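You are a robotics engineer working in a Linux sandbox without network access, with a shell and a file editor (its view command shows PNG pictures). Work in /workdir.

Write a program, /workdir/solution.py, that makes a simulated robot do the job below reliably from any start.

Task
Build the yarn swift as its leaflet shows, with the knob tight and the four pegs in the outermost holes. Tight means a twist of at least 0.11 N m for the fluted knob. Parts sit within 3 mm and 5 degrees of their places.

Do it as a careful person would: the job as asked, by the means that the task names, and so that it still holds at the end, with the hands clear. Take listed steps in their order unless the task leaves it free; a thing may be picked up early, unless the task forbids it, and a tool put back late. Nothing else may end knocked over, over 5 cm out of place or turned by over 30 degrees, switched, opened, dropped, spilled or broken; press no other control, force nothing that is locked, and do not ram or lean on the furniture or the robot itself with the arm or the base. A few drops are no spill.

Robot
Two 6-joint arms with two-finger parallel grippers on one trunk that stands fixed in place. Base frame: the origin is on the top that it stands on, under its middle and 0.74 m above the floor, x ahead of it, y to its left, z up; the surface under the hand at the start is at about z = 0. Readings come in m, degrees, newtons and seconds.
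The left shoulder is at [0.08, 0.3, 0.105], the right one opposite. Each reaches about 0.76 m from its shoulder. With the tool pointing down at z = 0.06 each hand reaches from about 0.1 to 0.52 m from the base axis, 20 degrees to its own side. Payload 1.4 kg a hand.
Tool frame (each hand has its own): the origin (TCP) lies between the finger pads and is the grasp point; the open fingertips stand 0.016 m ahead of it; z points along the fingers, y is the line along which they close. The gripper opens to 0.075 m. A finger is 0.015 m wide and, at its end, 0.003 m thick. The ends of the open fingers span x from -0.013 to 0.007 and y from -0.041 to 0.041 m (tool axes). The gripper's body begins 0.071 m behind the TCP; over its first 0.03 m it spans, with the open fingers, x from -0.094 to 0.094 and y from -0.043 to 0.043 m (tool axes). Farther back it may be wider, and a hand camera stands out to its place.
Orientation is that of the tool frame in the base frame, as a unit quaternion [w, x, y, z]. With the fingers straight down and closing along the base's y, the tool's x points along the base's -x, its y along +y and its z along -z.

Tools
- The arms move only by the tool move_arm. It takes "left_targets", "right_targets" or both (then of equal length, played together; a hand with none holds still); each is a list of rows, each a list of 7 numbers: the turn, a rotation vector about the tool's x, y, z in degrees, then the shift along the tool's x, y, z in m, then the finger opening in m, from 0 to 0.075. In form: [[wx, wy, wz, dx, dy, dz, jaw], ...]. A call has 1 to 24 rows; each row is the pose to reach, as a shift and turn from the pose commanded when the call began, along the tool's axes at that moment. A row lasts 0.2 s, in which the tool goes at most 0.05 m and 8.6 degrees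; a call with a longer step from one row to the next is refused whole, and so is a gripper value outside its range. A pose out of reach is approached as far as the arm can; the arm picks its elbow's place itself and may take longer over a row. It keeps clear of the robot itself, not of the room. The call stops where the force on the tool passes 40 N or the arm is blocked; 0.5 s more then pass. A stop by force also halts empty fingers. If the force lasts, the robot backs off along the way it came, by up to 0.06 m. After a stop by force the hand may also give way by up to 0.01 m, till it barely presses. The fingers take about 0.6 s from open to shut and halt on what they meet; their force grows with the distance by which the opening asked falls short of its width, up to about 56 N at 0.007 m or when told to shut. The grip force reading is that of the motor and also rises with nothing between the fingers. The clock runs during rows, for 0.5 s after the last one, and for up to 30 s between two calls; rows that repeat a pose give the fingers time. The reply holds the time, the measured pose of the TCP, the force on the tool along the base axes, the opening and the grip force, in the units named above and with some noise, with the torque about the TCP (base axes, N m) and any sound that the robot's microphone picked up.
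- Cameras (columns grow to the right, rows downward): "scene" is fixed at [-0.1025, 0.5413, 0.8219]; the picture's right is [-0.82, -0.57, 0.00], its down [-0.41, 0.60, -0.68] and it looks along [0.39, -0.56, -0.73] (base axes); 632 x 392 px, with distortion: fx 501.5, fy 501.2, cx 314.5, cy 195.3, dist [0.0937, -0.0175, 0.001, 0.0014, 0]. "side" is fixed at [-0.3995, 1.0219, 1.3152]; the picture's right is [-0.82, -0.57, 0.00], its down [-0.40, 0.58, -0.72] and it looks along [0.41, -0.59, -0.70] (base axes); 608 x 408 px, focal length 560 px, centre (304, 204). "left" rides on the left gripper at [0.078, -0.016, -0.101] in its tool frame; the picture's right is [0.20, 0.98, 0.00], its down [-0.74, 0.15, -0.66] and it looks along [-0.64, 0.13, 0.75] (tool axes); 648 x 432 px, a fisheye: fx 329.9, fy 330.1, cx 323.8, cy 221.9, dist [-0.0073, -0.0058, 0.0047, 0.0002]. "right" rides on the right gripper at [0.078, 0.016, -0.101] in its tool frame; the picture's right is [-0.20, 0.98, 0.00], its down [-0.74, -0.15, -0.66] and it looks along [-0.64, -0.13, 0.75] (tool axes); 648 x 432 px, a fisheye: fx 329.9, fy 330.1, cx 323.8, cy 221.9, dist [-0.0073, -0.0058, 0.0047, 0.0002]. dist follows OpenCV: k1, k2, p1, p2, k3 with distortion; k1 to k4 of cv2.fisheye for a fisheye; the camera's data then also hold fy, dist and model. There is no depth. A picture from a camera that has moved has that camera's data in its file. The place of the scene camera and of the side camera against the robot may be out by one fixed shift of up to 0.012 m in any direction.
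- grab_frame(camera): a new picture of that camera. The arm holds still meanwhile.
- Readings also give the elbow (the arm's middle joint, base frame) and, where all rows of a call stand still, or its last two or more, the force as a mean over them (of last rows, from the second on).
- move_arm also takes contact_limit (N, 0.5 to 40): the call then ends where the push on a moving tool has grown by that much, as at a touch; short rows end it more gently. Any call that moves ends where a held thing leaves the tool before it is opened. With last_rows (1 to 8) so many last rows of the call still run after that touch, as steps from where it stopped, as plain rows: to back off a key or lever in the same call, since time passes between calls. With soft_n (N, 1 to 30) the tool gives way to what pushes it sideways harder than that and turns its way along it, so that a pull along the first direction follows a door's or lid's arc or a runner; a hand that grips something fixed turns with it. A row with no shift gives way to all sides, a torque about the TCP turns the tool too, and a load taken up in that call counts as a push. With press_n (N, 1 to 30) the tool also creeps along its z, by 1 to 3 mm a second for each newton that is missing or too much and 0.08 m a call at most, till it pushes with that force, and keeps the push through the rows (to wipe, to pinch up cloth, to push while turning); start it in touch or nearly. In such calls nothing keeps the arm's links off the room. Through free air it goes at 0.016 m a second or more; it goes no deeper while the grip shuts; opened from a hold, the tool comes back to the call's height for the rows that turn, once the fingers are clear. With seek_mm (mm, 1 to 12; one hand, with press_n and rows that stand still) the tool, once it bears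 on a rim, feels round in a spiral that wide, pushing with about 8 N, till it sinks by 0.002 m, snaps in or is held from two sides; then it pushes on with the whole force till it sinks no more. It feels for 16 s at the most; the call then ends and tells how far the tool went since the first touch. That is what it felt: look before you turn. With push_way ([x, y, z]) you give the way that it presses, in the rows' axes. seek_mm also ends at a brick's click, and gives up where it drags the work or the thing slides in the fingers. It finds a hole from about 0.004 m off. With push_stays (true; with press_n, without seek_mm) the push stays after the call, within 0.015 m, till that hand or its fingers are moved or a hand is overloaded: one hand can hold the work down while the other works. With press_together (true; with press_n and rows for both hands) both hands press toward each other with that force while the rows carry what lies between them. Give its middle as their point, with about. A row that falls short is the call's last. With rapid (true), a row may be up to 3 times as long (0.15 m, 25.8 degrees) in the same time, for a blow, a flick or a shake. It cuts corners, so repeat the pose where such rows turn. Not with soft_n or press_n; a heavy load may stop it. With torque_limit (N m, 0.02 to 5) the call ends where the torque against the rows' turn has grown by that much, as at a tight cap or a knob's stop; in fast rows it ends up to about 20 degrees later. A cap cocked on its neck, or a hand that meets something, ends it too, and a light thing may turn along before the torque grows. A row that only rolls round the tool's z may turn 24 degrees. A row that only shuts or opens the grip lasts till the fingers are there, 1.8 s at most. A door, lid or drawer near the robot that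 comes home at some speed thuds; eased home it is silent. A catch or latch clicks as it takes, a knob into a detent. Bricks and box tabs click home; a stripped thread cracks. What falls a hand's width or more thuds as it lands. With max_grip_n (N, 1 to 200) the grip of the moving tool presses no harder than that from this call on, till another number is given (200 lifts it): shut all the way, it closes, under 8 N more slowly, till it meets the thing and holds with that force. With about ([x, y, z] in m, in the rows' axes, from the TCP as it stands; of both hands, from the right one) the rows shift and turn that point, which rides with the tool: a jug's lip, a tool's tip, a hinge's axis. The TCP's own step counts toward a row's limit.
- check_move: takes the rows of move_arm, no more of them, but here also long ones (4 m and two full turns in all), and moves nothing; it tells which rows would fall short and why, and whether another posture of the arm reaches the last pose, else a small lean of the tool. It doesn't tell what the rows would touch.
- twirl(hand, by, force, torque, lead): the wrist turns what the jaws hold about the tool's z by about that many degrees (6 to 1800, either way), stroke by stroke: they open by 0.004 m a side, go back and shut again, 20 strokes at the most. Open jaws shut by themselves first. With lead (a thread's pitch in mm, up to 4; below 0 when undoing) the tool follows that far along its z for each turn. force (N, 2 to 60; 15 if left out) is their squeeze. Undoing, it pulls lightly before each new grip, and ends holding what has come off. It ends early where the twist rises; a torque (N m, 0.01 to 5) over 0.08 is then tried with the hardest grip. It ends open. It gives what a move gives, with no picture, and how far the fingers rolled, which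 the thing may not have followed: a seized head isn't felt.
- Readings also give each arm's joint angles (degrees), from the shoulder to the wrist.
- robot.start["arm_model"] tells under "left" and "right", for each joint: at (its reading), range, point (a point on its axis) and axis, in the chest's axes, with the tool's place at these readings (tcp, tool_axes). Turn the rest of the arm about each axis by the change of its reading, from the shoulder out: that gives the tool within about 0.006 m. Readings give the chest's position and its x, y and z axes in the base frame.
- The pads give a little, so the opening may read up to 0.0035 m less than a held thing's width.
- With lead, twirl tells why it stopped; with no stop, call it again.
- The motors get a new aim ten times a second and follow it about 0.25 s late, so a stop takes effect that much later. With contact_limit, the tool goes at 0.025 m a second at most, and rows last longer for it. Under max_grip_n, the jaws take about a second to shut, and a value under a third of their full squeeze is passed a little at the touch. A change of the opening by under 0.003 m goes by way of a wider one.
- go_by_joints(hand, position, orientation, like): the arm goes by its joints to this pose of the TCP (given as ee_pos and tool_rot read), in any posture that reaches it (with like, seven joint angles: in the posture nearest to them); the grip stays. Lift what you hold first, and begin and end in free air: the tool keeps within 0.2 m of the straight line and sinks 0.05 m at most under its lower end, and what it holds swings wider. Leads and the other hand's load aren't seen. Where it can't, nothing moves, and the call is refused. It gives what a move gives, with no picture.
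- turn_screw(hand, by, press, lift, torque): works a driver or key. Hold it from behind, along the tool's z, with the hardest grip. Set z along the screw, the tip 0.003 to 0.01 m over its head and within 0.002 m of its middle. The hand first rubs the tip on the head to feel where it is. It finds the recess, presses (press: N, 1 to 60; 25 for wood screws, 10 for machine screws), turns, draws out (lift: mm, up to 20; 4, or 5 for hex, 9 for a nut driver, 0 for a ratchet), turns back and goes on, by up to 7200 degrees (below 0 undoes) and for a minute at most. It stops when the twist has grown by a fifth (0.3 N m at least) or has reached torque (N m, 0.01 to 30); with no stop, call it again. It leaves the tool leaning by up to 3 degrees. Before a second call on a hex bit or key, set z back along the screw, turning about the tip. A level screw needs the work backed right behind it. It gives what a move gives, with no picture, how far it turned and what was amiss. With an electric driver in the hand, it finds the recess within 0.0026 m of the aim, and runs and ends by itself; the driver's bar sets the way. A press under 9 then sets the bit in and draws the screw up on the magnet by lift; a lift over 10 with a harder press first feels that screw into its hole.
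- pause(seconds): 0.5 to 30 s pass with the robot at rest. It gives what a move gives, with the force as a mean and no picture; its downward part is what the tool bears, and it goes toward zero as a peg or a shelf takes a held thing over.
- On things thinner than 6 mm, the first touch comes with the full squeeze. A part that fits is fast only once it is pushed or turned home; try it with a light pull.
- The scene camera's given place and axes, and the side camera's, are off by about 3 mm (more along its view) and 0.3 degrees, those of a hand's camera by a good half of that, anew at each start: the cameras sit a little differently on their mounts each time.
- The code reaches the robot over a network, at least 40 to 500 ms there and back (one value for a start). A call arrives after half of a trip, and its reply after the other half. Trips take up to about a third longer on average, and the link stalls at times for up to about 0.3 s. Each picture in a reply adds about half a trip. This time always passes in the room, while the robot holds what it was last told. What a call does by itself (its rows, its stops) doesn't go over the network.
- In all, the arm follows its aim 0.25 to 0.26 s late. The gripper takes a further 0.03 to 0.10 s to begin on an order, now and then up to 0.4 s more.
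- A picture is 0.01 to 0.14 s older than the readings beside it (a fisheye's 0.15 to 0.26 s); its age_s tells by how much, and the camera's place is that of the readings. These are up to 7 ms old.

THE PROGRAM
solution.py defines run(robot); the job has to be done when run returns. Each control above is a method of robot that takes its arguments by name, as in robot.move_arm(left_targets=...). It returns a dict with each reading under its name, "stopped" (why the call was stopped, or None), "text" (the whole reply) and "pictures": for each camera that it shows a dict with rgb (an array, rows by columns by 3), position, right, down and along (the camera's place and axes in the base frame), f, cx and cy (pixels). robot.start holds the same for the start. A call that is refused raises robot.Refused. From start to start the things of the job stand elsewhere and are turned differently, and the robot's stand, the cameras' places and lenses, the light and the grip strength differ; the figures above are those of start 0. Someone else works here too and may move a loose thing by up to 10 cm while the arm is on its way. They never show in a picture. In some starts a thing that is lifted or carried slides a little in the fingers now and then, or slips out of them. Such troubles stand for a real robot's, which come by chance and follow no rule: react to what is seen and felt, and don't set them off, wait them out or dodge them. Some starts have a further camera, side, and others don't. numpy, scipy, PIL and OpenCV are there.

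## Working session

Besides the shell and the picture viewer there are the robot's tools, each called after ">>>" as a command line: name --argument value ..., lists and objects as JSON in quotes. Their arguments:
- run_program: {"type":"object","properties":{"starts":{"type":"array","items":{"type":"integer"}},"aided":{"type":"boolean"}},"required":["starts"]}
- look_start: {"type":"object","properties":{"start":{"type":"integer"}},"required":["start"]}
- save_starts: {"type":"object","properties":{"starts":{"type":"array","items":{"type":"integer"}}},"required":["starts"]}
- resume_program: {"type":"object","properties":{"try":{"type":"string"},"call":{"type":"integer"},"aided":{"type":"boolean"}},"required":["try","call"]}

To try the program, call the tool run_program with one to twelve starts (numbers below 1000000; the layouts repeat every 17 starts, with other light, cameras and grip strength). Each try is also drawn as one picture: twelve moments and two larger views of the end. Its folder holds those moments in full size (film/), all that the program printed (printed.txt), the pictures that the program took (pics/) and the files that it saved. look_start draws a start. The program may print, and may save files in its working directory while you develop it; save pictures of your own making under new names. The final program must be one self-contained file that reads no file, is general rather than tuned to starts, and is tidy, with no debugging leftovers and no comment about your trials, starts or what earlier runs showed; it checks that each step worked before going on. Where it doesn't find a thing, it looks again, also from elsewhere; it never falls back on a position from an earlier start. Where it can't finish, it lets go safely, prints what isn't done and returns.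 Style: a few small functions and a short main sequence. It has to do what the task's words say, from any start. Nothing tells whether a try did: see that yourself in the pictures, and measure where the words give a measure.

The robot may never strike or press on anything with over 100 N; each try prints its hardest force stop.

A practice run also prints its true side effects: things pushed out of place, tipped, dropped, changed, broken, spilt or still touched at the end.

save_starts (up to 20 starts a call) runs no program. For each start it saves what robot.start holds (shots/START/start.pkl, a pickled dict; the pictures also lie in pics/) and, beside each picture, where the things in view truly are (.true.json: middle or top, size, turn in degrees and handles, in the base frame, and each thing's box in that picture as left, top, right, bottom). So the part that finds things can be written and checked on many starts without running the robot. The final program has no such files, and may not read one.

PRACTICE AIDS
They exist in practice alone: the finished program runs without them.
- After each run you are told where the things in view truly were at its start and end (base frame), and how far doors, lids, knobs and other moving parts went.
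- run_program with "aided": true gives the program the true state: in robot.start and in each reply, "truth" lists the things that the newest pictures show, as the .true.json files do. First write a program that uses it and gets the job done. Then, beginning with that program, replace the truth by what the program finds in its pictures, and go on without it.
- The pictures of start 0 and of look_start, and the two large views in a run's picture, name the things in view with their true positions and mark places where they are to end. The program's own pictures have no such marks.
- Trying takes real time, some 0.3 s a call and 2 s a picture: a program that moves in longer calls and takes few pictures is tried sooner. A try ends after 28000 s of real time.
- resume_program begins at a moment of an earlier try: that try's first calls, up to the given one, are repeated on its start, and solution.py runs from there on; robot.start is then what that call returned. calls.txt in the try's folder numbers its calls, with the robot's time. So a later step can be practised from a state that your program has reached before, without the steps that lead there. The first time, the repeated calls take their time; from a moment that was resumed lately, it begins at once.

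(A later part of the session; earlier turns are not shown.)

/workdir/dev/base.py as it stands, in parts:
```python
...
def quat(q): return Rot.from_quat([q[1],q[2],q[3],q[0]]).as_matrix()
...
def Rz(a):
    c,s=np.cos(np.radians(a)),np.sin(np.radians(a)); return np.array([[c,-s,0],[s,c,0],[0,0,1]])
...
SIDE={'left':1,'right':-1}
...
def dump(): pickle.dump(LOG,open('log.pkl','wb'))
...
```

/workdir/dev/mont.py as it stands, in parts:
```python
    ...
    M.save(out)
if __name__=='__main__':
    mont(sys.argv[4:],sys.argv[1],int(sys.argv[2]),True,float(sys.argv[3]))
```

View /workdir/pics/m.png

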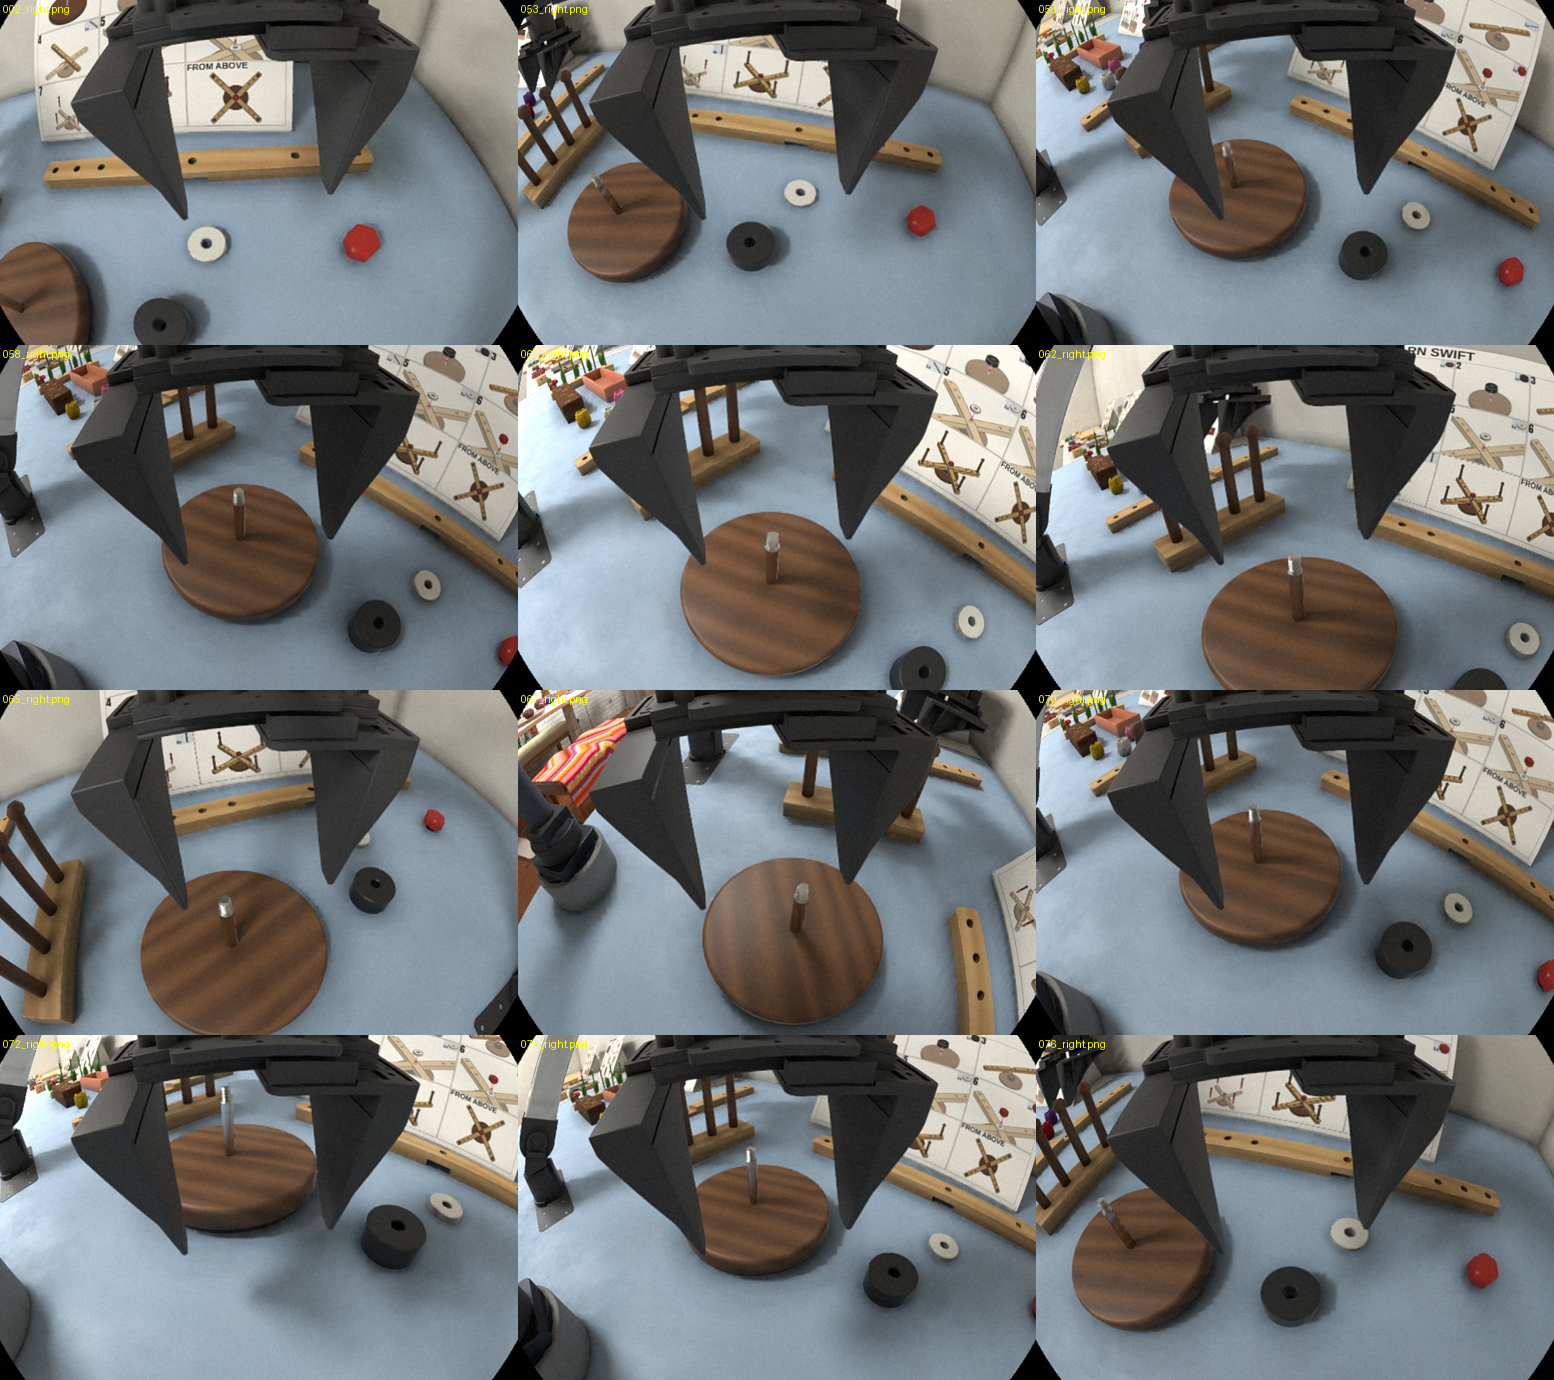

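View /workdir/pics/m2.png

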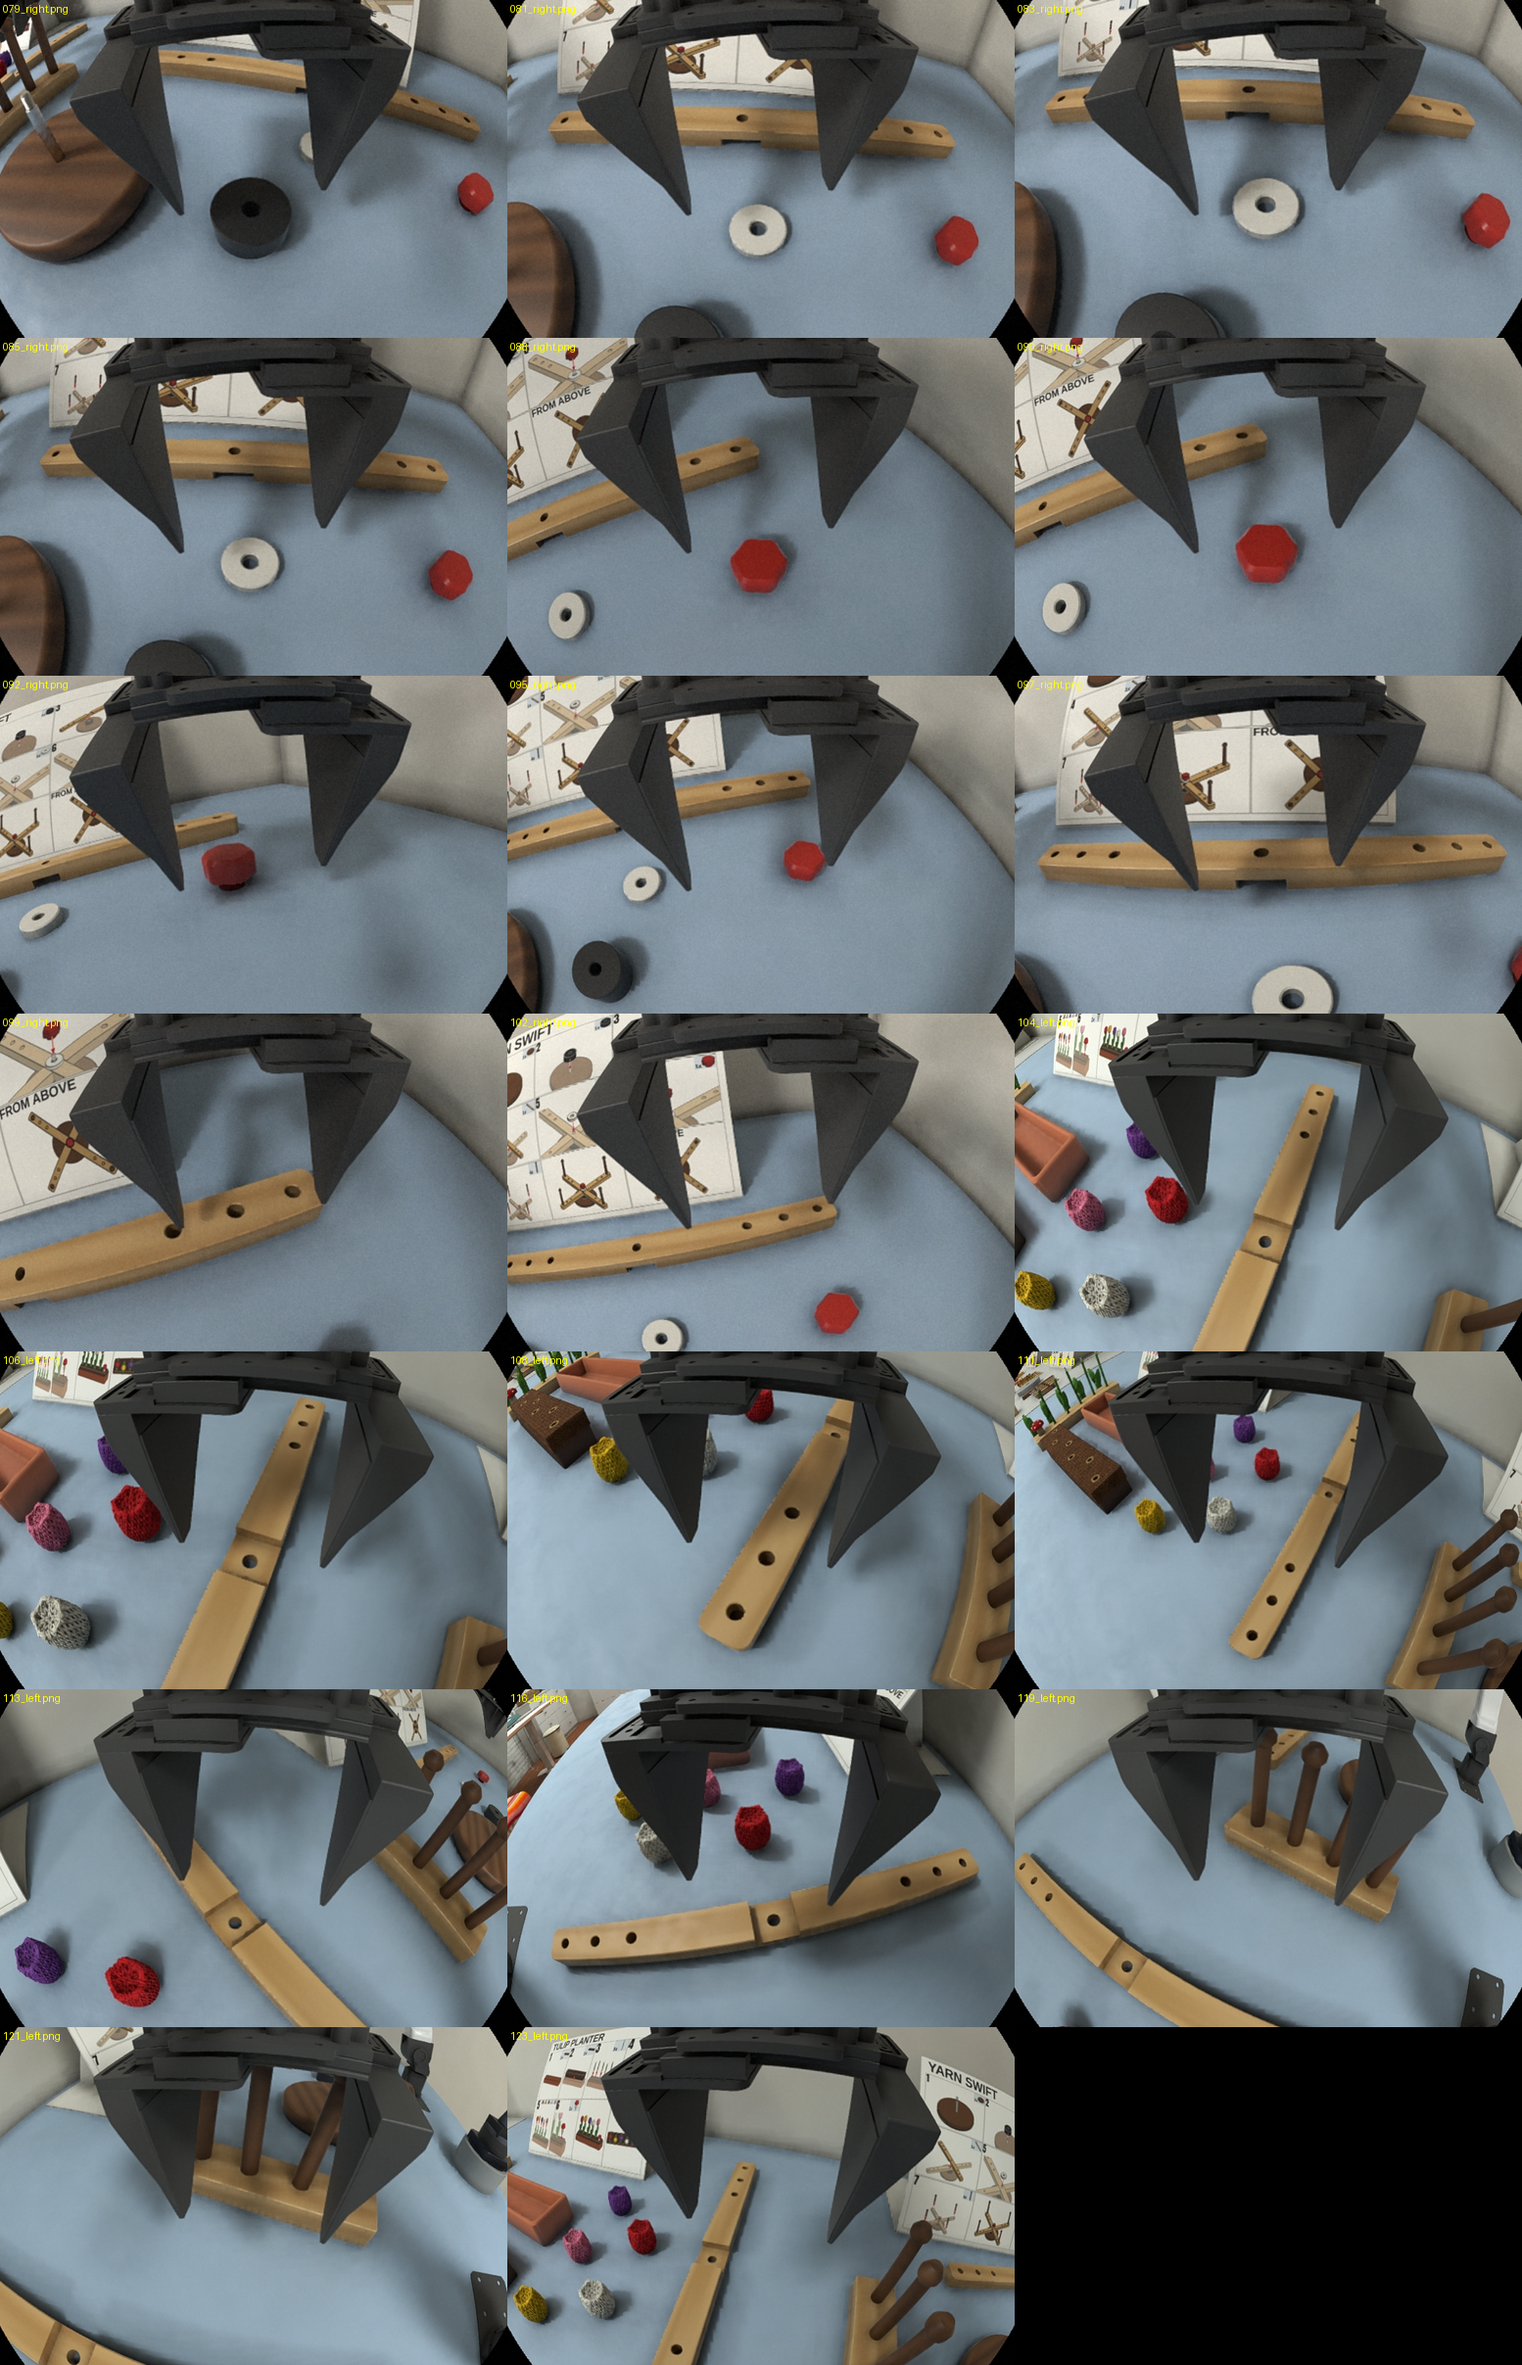

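```bash
cd /workdir; cat > dev/vis.py <<'EOF'
import sys; sys.path.insert(0,'/workdir/dev')
from base import *
class Cam:
    def __init__(s,d):
        s.d=d; s.rgb=d['rgb']; s.p=np.array(d['position'],float)
        M=np.array([d['right'],d['down'],d['along']],float).T; U,_,V=np.linalg.svd(M); s.R=U@V
        s.f=np.array([d['f'],d.get('fy',d['f'])]); s.c=np.array([d['cx'],d['cy']]); s.k=np.array(d.get('dist',[0]*5),float); s.fish=d.get('model')=='fisheye'
    def px(s,P,p=None,R=None):
        Q=(np.asarray(P,float)-(s.p if p is None else p))@(s.R if R is None else R); k=s.k
        if s.fish:
            r=np.hypot(Q[...,0],Q[...,1])+1e-12; t=np.arctan2(r,Q[...,2]); t2=t*t
            g=t*(1+t2*(k[0]+t2*(k[1]+t2*(k[2]+t2*k[3]))))/r
            return Q[...,:2]*g[...,None]*s.f+s.c
        x,y=Q[...,0]/Q[...,2],Q[...,1]/Q[...,2]; r2=x*x+y*y; g=1+r2*(k[0]+r2*(k[1]+r2*k[4]))
        return np.stack([x*g+2*k[2]*x*y+k[3]*(r2+2*x*x),y*g+k[2]*(r2+2*y*y)+2*k[3]*x*y],-1)*s.f+s.c
def crop(im,x0,y0,x1,y1,k=4): return cv2.resize(im[y0:y1,x0:x1],None,fx=k,fy=k,interpolation=cv2.INTER_CUBIC)
def save(f,im): cv2.imwrite(f,im[...,::-1])
def grid(ims,cols):
    h=max(i.shape[0] for i in ims);w=max(i.shape[1] for i in ims)
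    M=np.zeros((h*((len(ims)+cols-1)//cols),w*cols,3),np.uint8)
    for k,i in enumerate(ims): M[(k//cols)*h:(k//cols)*h+i.shape[0],(k%cols)*w:(k%cols)*w+i.shape[1]]=i
    return M
EOF
python3 - <<'EOF'
import sys; sys.path.insert(0,'/workdir/dev')
from vis import *
def L(n): return cv2.imread(f'/workdir/runs/003_start7/pics/{n}.png')[::-1,::-1,::-1].copy()
ims=[crop(L('072_right'),240,50,340,170,4),crop(L('060_right'),270,215,370,335,4),crop(L('079_right'),0,100,100,220,4),crop(L('092_right'),245,190,345,310,4),
crop(L('090_right'),275,215,375,335,4),crop(L('083_right'),275,210,375,330,4),crop(L('108_left'),235,280,335,400,4),crop(L('106_left'),270,210,370,330,4)]
save('/workdir/pics/m.png',grid(ims,4))
LOGS=pickle.load(open('/workdir/runs/003_start7/log.pkl','rb'))
last={}
for e in LOGS:
    if e[0]=='move': last[e[1]]=e[2]
    elif e[1] in SIDE:
        n=e[1]; r=last[n]; c=Cam(e[2]['pictures'][n]); p=np.array(r[n+'_ee_pos']); R=quat(r[n+'_tool_rot'])
        print(n,(R.T@(c.p-p)*1000).round(1),Rot.from_matrix(R.T@c.R).as_rotvec(degrees=True).round(2),c.d['age_s'])
EOF
```

```text
right [  78.2   15.5 -100.4] [-29.5  -36.14  96.89] 0.196
right [  78.8   15.8 -100.7] [-29.62 -36.24  96.93] 0.205
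right [  78.7   15.7 -100.7] [-29.66 -36.21  96.87] 0.204
right [  78.5   15.7 -100.8] [-29.56 -36.14  96.86] 0.202
right [  78.4   15.6 -100.9] [-29.67 -36.17  96.86] 0.201
right [  78.6   15.7 -101.1] [-29.58 -36.2   96.89] 0.209
right [  77.5   15.4 -100.6] [-29.5  -36.16  96.84] 0.199
right [  78.4   16.6 -100.6] [-29.62 -36.32  96.84] 0.211
right [  78.7   16.1 -100.7] [-29.62 -36.25  96.84] 0.198
right [  78.6   15.7 -100.7] [-29.68 -36.22  96.85] 0.22
right [  78.6   15.8 -100.5] [-29.64 -36.27  96.84] 0.195
right [  78.1   15.6 -100.6] [-29.63 -36.17  96.81] 0.22
right [  78.2   15.8 -100.7] [-29.48 -36.14  96.86] 0.216
right [  78.3   15.8 -100.6] [-29.54 -36.18  96.82] 0.201
right [  78.2   15.6 -100.6] [-29.56 -36.1   96.93] 0.212
right [  77.9   15.7 -100.8] [-29.52 -36.12  96.93] 0.223
right [  77.6   15.1 -100.5] [-29.59 -36.09  96.84] 0.209
right [  77.9   15.1 -100.5] [-29.56 -36.13  96.86] 0.201
right [  78.1   15.1 -100.8] [-29.54 -36.09  96.88] 0.223
right [  77.8   15.4 -100.5] [-29.45 -36.13  96.81] 0.209
right [  78.2   15.4 -100.9] [-29.49 -36.17  96.93] 0.198
right [  77.8   15.5 -100.8] [-29.34 -36.13  96.92] 0.197
right [  77.9   15.5 -100.5] [-29.53 -36.18  96.85] 0.219
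left [  76.9  -16.2 -101.1] [-34.5  -27.83  74.71] 0.224
left [  77.   -16.  -101.5] [-34.38 -27.88  74.71] 0.246
left [  77.1  -16.7 -101.2] [-34.52 -27.91  74.75] 0.245
left [  77.   -16.4 -101.5] [-34.46 -27.88  74.77] 0.233
left [  76.8  -15.3 -101.5] [-34.18 -27.88  74.75] 0.224
left [  77.   -16.7 -101.5] [-34.42 -27.94  74.71] 0.249
left [  77.7  -15.5 -101.1] [-34.24 -27.87  74.7 ] 0.239
left [  77.7  -15.6 -101.4] [-34.27 -27.9   74.7 ] 0.227
left [  76.8  -16.  -100.8] [-34.36 -27.94  74.78] 0.242
```

View /workdir/pics/m.png

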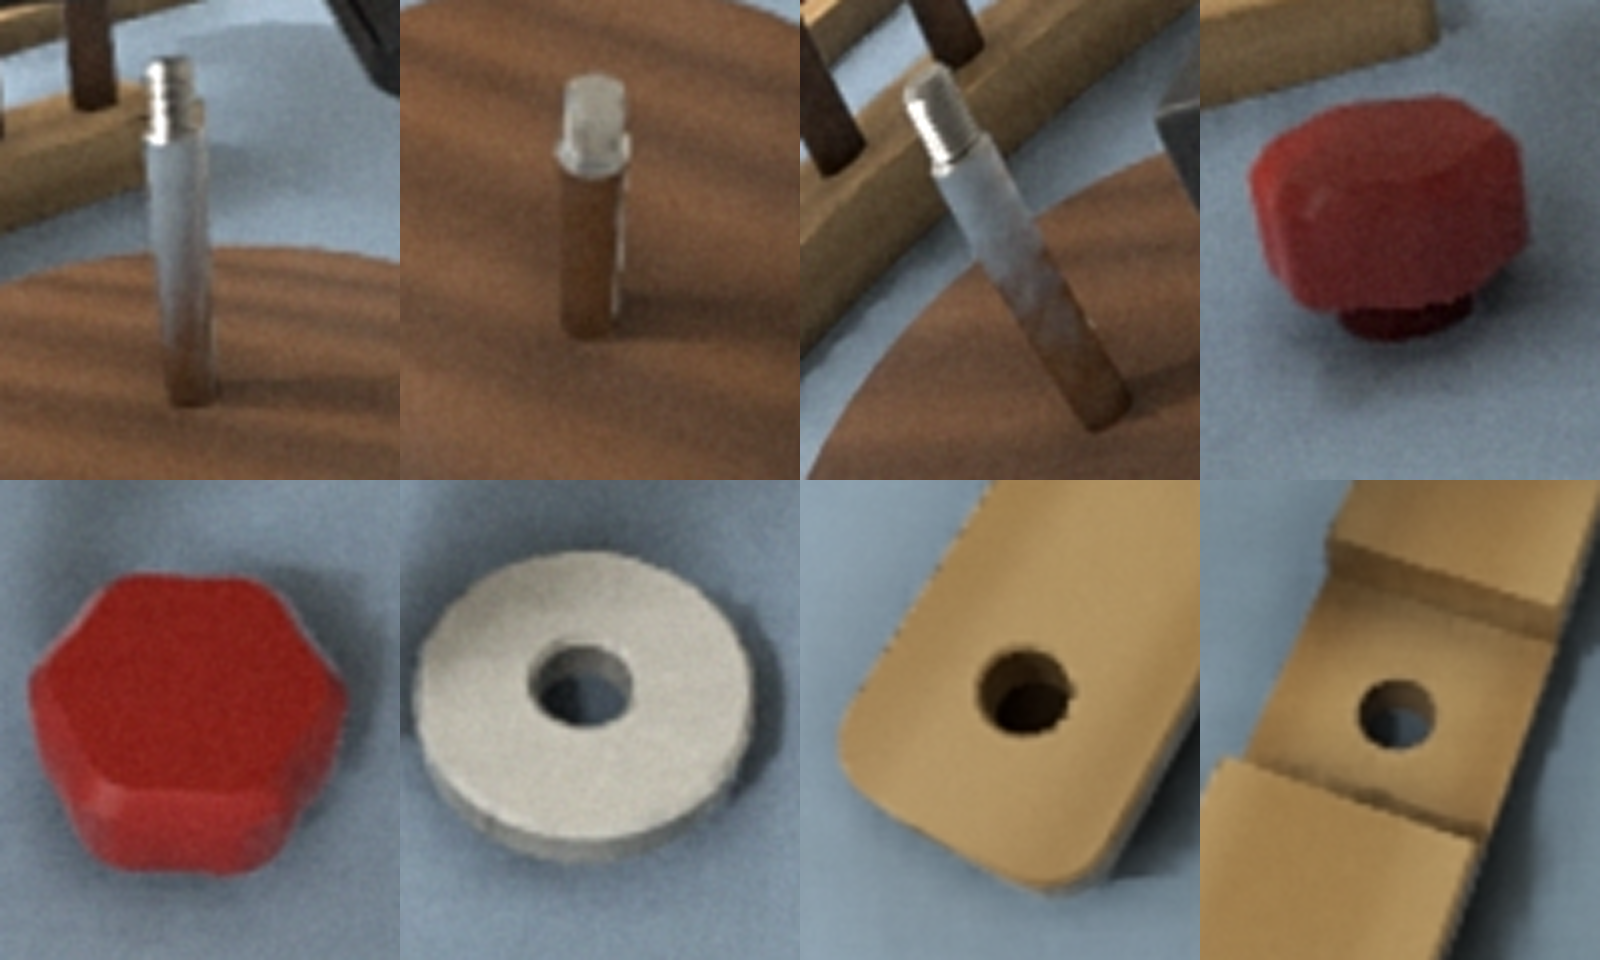

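```bash
cd /workdir; cat > dev/geo.py <<'EOF'
from vis import *
from scipy.spatial import ConvexHull
G=dict(foot_r=0.08,foot_h=0.018,foot_b=0.003,shank_r=0.005,shank_z=0.078,tip_r=0.004,sp_r=0.024,sp_hole=0.006,sp_b=0.0005,wa_r=0.019,wa_hole=0.006,
 arm_w=0.017,arm_l=0.22,arm_b=0.0015,arm_c=0.006,h1=0.2,h2=0.165,h3=0.13,hole=0.006,chole=0.006,notch=0.018,kn_r=0.018,kn_lobe=0.004,kn_z=0.008,kn_b=0.002,stem=0.01,
 peg_r=0.007,peg_r2=0.007,ball=0.0105,ball_z=0.1145,bl_b=0.002)
def ring(r,z,n=48,c=(0,0)):
    a=np.arange(n)*2*np.pi/n; return np.stack([c[0]+r*np.cos(a),c[1]+r*np.sin(a),np.full(n,z)],1)
def prof(z0,z1,b):
    return [(b*(1-np.sin(a)),z0+b*(1-np.cos(a))) for a in np.radians([0,30,60,90])]+[(b*(1-np.sin(a)),z1-b*(1-np.cos(a))) for a in np.radians([0,30,60,90])]
def drum(r,z0,z1,b=0,n=48,cs=((0,0),)): return np.vstack([ring(r-d,z,n,c) for d,z in prof(z0,z1,b) for c in cs])
def slab(l,w,z0,z1,c,b): return drum(c,z0,z1,b,16,[(i*(l-c),j*(w-c)) for i in(-1,1) for j in(-1,1)])
def model(kind,g):
    if kind=='swift foot': return dict(solid={'disc':drum(g['foot_r'],0,g['foot_h'],g['foot_b'],96),'shank':drum(g['shank_r'],g['foot_h'],g['shank_z']),'tip':drum(g['tip_r'],g['shank_z'],0.09)},loop={})
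    if kind=='thick spacer': return dict(solid={'body':drum(g['sp_r'],0,0.022,g['sp_b'])},loop={'hole':ring(g['sp_hole'],0.022)})
    if kind=='nylon washer': return dict(solid={'body':drum(g['wa_r'],0,0.008,0.0003)},loop={'hole':ring(g['wa_hole'],0.008)})
    if 'swift arm' in kind:
        L={f'h{i}{s}':ring(g['hole'],0.02,24,(s*g[f'h{i}'],0)) for i in(1,2,3) for s in(-1,1)}
        L['c']=ring(g['chole'],0.02 if 'upper' in kind else 0.01,24)
        return dict(solid={'body':slab(g['arm_l'],g['arm_w'],0,0.02,g['arm_c'],g['arm_b'])},loop=L)
    if kind=='fluted knob': return dict(solid={'body':drum(g['kn_lobe'],g['kn_z'],0.026,g['kn_b'],24,ring(g['kn_r']-g['kn_lobe'],0,6)[:,:2]),'stem':drum(g['stem'],0,g['kn_z'])},loop={})
    if kind=='swift peg': return dict(solid={'rod':np.vstack([ring(g['peg_r'],0.015),ring(g['peg_r2'],0.11)]),'ball':np.vstack([ring(g['ball']*np.cos(a),g['ball_z']+g['ball']*np.sin(a),24) for a in np.radians(np.arange(-80,90,10))])},loop={})
    if kind=='peg block': return dict(solid={'body':slab(0.025,0.095,0,0.024,0.004,g['bl_b'])},loop={})
def outline(V,eye):
    D=V-eye; ax=D.mean(0); ax/=np.linalg.norm(ax)
    if (D@ax).min()<0.3*np.linalg.norm(D,axis=1).max(): ax=np.array([0,0,-1.]) if (D[:,2]<0).all() else ax
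    u=np.cross(ax,[0.6,0.8,0.0]); u/=np.linalg.norm(u); v=np.cross(ax,u)
    q=np.stack([D@u,D@v],1)/(D@ax)[:,None]
    return V[cv2.convexHull(q.astype(np.float32)*1000,returnPoints=False)[:,0]]
def dense(P,step):
    P=np.vstack([P,P[:1]]); s=np.r_[0,np.cumsum(np.linalg.norm(np.diff(P,axis=0),axis=1))]
    t=np.linspace(0,s[-1],max(12,int(s[-1]/step)),endpoint=False)
    return np.stack([np.interp(t,s,P[:,k]) for k in range(3)],1)
def curves(things,g,eye):
    out=[]
    for i,t in enumerate(things):
        m=model(t['name'],g)
        if m is None: continue
        R,p=t['R'],t['p']
        for k,V in m['solid'].items(): out.append((i,k,outline(V@R.T+p,eye),True))
        for k,V in m['loop'].items(): out.append((i,k,V@R.T+p,False))
    return out
def from_truth(T): return [dict(name=t['name'],R=Rz(t['yaw']),p=np.array([*t['centre'][:2],t['foot_top_z'][0]])) for t in T if model(t['name'],G)]
def overlay(cam,things,g,p=None,R=None,k=2):
    im=cv2.resize(cam.rgb,None,fx=k,fy=k,interpolation=cv2.INTER_CUBIC); p=cam.p if p is None else p
    for i,_,P,_ in curves(things,g,p):
        u=cam.px(dense(P,0.002),p,R); u=(u+0.5)*k-0.5
        cv2.polylines(im,[np.round(u*16).astype(np.int32)],True,(0,255,0),1,cv2.LINE_AA,4)
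    return im[::-1,::-1].copy() if cam.fish else im
def load(run):
    L=pickle.load(open(f'/workdir/runs/{run}/log.pkl','rb')); last={}; out=[]
    for e in L:
        if e[0]=='move': last=e[2]
        else:
            c=Cam(e[2]['pictures'][e[1]]); c.name=e[1]; c.read=last; c.truth=e[2].get('truth'); c.tag=e[0]; out.append(c)
    return out
EOF
cd dev; python3 - <<'EOF'
from geo import *
C=load('003_start7'); T=from_truth(C[-2].truth)
save('/workdir/pics/m.png',grid([overlay(C[i],T,G,k=1) for i in (1,4,14,20,25,29)],2))
EOF
```

```text
(no output)
```

View /workdir/pics/m.png

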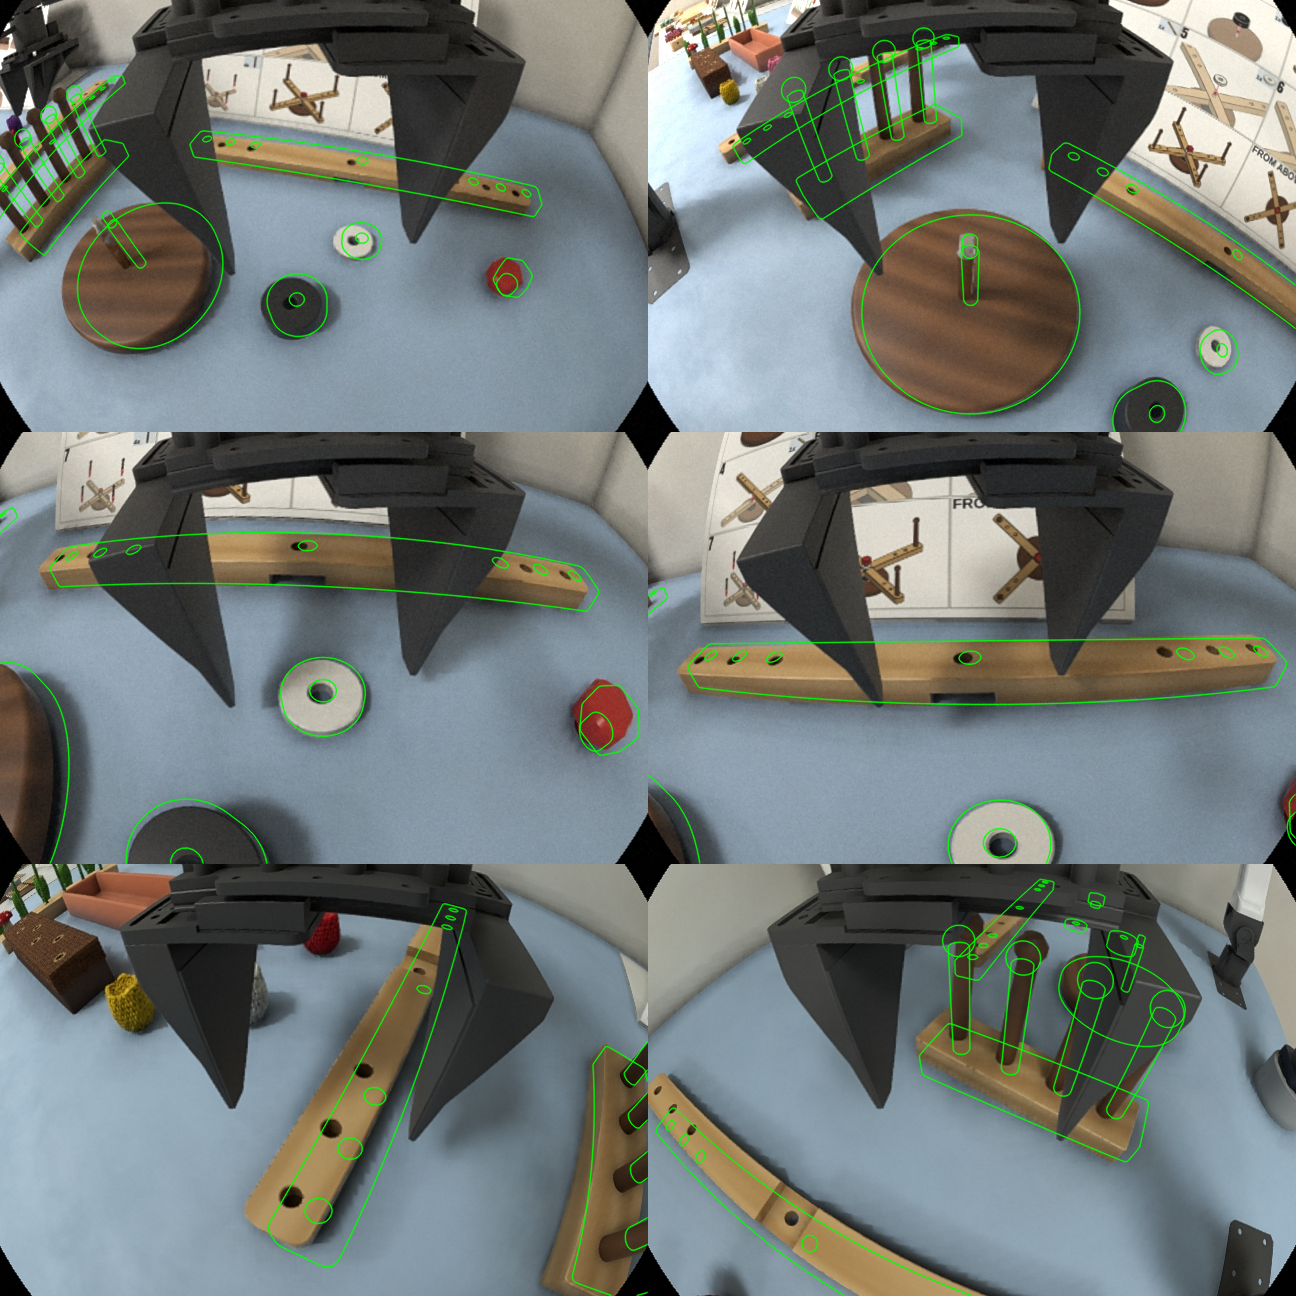

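```bash
cd /workdir/dev; python3 - <<'EOF'
from geo import *
# gripper mask (open) from the start pictures + run
import glob
for n in SIDE:
    ims=[cv2.imread(f)[...,::-1].astype(float) for f in glob.glob(f'/workdir/shots/*/pics/000_{n}.png')+glob.glob(f'/workdir/runs/003*/pics/*_{n}.png')]
    S=np.array([i.max(2) for i in ims]); m=(np.percentile(S,75,axis=0)<105).astype(np.uint8)
    m=cv2.morphologyEx(m,cv2.MORPH_CLOSE,np.ones((7,7),np.uint8))
    np.save(f'mask_{n}.npy',m)
    if n=='left': o=[]
    o.append(np.clip(np.median(ims,0)*1.5,0,255).astype(np.uint8)); o.append(np.repeat(m[...,None]*255,3,2))
save('/workdir/pics/m.png',grid(o,2))
EOF
cat > fit0.py <<'EOF'
from geo import *
from scipy.ndimage import map_coordinates
from scipy.optimize import least_squares
MASK={n:cv2.dilate(np.load(f'/workdir/dev/mask_{n}.npy'),np.ones((9,9),np.uint8)) for n in SIDE}
def prep(c):
    im=c.rgb.astype(np.float32); lr=np.log((im[...,2]+5)/(im[...,0]+5)); m=(lr>0.12)&(im.max(2)>70)
    c.table=np.median(im[m],0); t=c.table
    im=cv2.GaussianBlur(im,(0,0),0.7)
    c.F={'warm':(im[...,0]/t[0]-im[...,2]/t[2]),'dark':-(im/t).mean(2),'light':(im/t).mean(2)}
def samp(F,u): return cv2.remap(F,u[...,0].astype(np.float32),u[...,1].astype(np.float32),cv2.INTER_LINEAR,borderMode=cv2.BORDER_REPLICATE)
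def feat(name,k):
    if k in('tip',): return 'light'
    if k=='shank': return None
    if k=='stem': return 'warm'
    if name=='thick spacer': return 'dark'
    if k in('body','disc','rod','ball'): return 'warm' if name!='nylon washer' else 'light'
    return 'dark'
def samples(c,things,g,p,R,step=0.003):
    cs=curves(things,g,p); S=[]
    polys=[(i,k,c.px(dense(P,0.004),p,R).astype(np.float32),np.linalg.norm(things[i]['p']-p)) for i,k,P,sol in cs if sol]
    occ=[]
    for i,k,u,d in polys:
        m=np.zeros(c.rgb.shape[:2],np.uint8); cv2.fillPoly(m,[np.round(u).astype(np.int32)],1); occ.append(m)
    tot=np.sum(occ,0).astype(np.uint8)
    for j,(i,k,P,sol) in enumerate(cs):
        f=feat(things[i]['name'],k)
        if f is None: continue
        Q=dense(P,step if sol and k not in('tip',) else 0.002); u=c.px(Q,p,R); t=np.roll(u,-1,0)-np.roll(u,1,0); t/=np.linalg.norm(t,axis=1)[:,None]+1e-9
        n=np.stack([t[:,1],-t[:,0]],1)
        if cv2.contourArea(u.astype(np.float32),True)<0: n=-n
        ok=(u[:,0]>8)&(u[:,0]<640)&(u[:,1]>8)&(u[:,1]<424)&(np.linalg.norm(Q-p,axis=1)<0.45)
        ui=np.clip(np.round(u+3*n*sol).astype(int),0,[647,431])
        ok&=MASK[c.name][ui[:,1],ui[:,0]]==0
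        if k=='tip': ok&=Q[:,2]>0.081
        elif sol: ok&=tot[ui[:,1],ui[:,0]]==0
        else: ok&=tot[ui[:,1],ui[:,0]]<=1
        if ok.any(): S.append((j,f,Q[ok],u[ok],n[ok]))
    return S,cs
def edges(c,f,u,n,rng):
    d=np.arange(-rng-1,rng+1.01,0.5); pr=samp(c.F[f],u[:,None]+d[None,:,None]*n[:,None]); gr=pr[:,:-4]-pr[:,4:]; dd=d[2:-2]
    k=np.argmax(gr*np.exp(-0.3*(dd/rng)**2),1); k=np.clip(k,1,len(dd)-2); r=np.arange(len(u))
    a,b,e=gr[r,k-1],gr[r,k],gr[r,k+1]; off=np.clip(0.5*(a-e)/np.minimum(a-2*b+e,-1e-6),-1,1)
    return dd[k]+off*0.5,(b>0.04)&(b>=a*0.98)&(b>=e*0.98)
def fitcam(c,things,g,p,R,ranges=(25,18,12,8,5,3,2,2)):
    p0,R0=p,R
    for rng in ranges:
        S,cs=samples(c,things,g,p,R); Q=[];N=[];U=[];J=[]
        for j,f,q,u,n in S:
            d,ok=edges(c,f,u,n,rng); Q.append(q[ok]);N.append(n[ok]);U.append((u+d[:,None]*n)[ok]);J.append(np.full(ok.sum(),j))
        Q,N,U,J=map(np.concatenate,(Q,N,U,J))
        def res(x): 
            pp,RR=p+x[:3],Rot.from_rotvec(x[3:]).as_matrix()@R
            return np.r_[((c.px(Q,pp,RR)-U)*N).sum(1)/(rng/4),(pp-p0)/0.02,Rot.from_matrix(RR@R0.T).as_rotvec()/0.1]
        x=least_squares(res,np.zeros(6),loss='cauchy',x_scale=0.01).x
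        r=res(x)[:-6]*rng/4
        p,R=p+x[:3],Rot.from_rotvec(x[3:]).as_matrix()@R
    return p,R,(Q,N,U,J,r,cs)
if __name__=='__main__':
    C=load('003_start7'); T=from_truth(C[-2].truth); C=C[:-2]; out=[]
    for c in C:
        prep(c); p,R,(Q,N,U,J,r,cs)=fitcam(c,T,G,c.p,c.R); out.append((p,R))
        print(c.name,((p-c.p)*1000).round(1),Rot.from_matrix(R@c.R.T).as_rotvec(degrees=True).round(2),len(r),np.median(abs(r)).round(2))
    pickle.dump(out,open('poses7.pkl','wb'))
    save('/workdir/pics/m2.png',grid([overlay(C[i],T,G,*out[i],k=1) for i in (1,4,14,20,25,29)],2))
EOF
time python3 fit0.py
```

```text
right [-2.8  3.6 -6.2] [-1.17 -1.74 -2.09] 380 0.26
right [-5.2  5.5 -8.5] [-1.47 -2.13 -2.31] 462 0.3
right [-5.6  4.4 -8. ] [-1.3  -2.2  -2.25] 503 0.29
right [-3.6  2.7 -3. ] [-1.2  -1.44 -2.11] 484 0.24
right [-3.2  5.8 -3.1] [-1.24 -1.29 -2.2 ] 458 0.35
right [-2.8  5.4 -2.1] [-0.95 -0.39 -2.53] 459 0.37
right [ 2.4  5.7 -5.6] [-1.47 -1.08 -2.29] 535 0.37
right [-12.5  -2.3  -8. ] [-0.49 -3.2  -2.61] 344 0.34
right [-3.4  4.9 -2.8] [-1.35 -1.36 -2.02] 443 0.32
right [ -3.4  -0.  -10.7] [-0.85 -2.26 -1.94] 256 0.3
right [ -5.3   2.5 -13.6] [-0.89 -2.6  -2.06] 370 0.21
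right [-0.8  7.5 -0.8] [-1.66 -0.76 -2.48] 573 0.33
right [-1.6  5.9 -0.8] [-1.58 -0.74 -2.38] 470 0.3
right [ 1.2  6.1 -0.3] [-1.44 -0.24 -2.09] 332 0.25
right [ 0.5  5.2 -0.5] [-1.46 -0.24 -2.12] 327 0.23
right [ 0.7  6.1 -1. ] [-1.54 -0.39 -2.19] 309 0.26
right [5.5 4.4 1.8] [-1.24  0.78 -2.18] 230 0.2
right [4.8 5.1 1.8] [-1.32  0.72 -2.34] 224 0.23
right [2.7 5.1 1.1] [ 0.39 -0.03 -2.62] 261 0.28
right [2.7 4.1 1. ] [-1.23  0.11 -2.25] 394 0.18
right [2.5 4.9 1.7] [-0.84  0.87 -2.43] 356 0.2
right [14.2  2.2  3.1] [-1.16  3.82 -1.88] 168 0.14
right [7.7 5.4 4.8] [-1.11  1.4  -2.52] 350 0.12
left [13.5 -8.5  9.7] [-1.63  5.44  2.41] 293 0.31
left [ 16.1 -12.6  12.2] [-0.44  6.35  2.75] 249 0.28
left [14.1 -8.6  8. ] [-3.08  5.02  2.36] 222 0.24
left [12.4 -6.1  5.1] [-3.54  4.44  2.32] 487 0.35
left [ 6.  -1.9 -0.1] [-2.3   5.21  2.36] 334 0.19
left [ 16.1 -12.4  -1.8] [-0.05  4.99  2.26] 331 0.14
left [ 4.6  2.6 -0.8] [-0.07  5.24  2.29] 499 0.19
left [2.8 0.8 1.8] [1.44 5.66 2.78] 237 0.27
left [ 5.4 -2.7  1.1] [-2.08  5.15  1.45] 453 0.31
real	0m11.427s
user	0m11.309s
sys	0m0.209s
```

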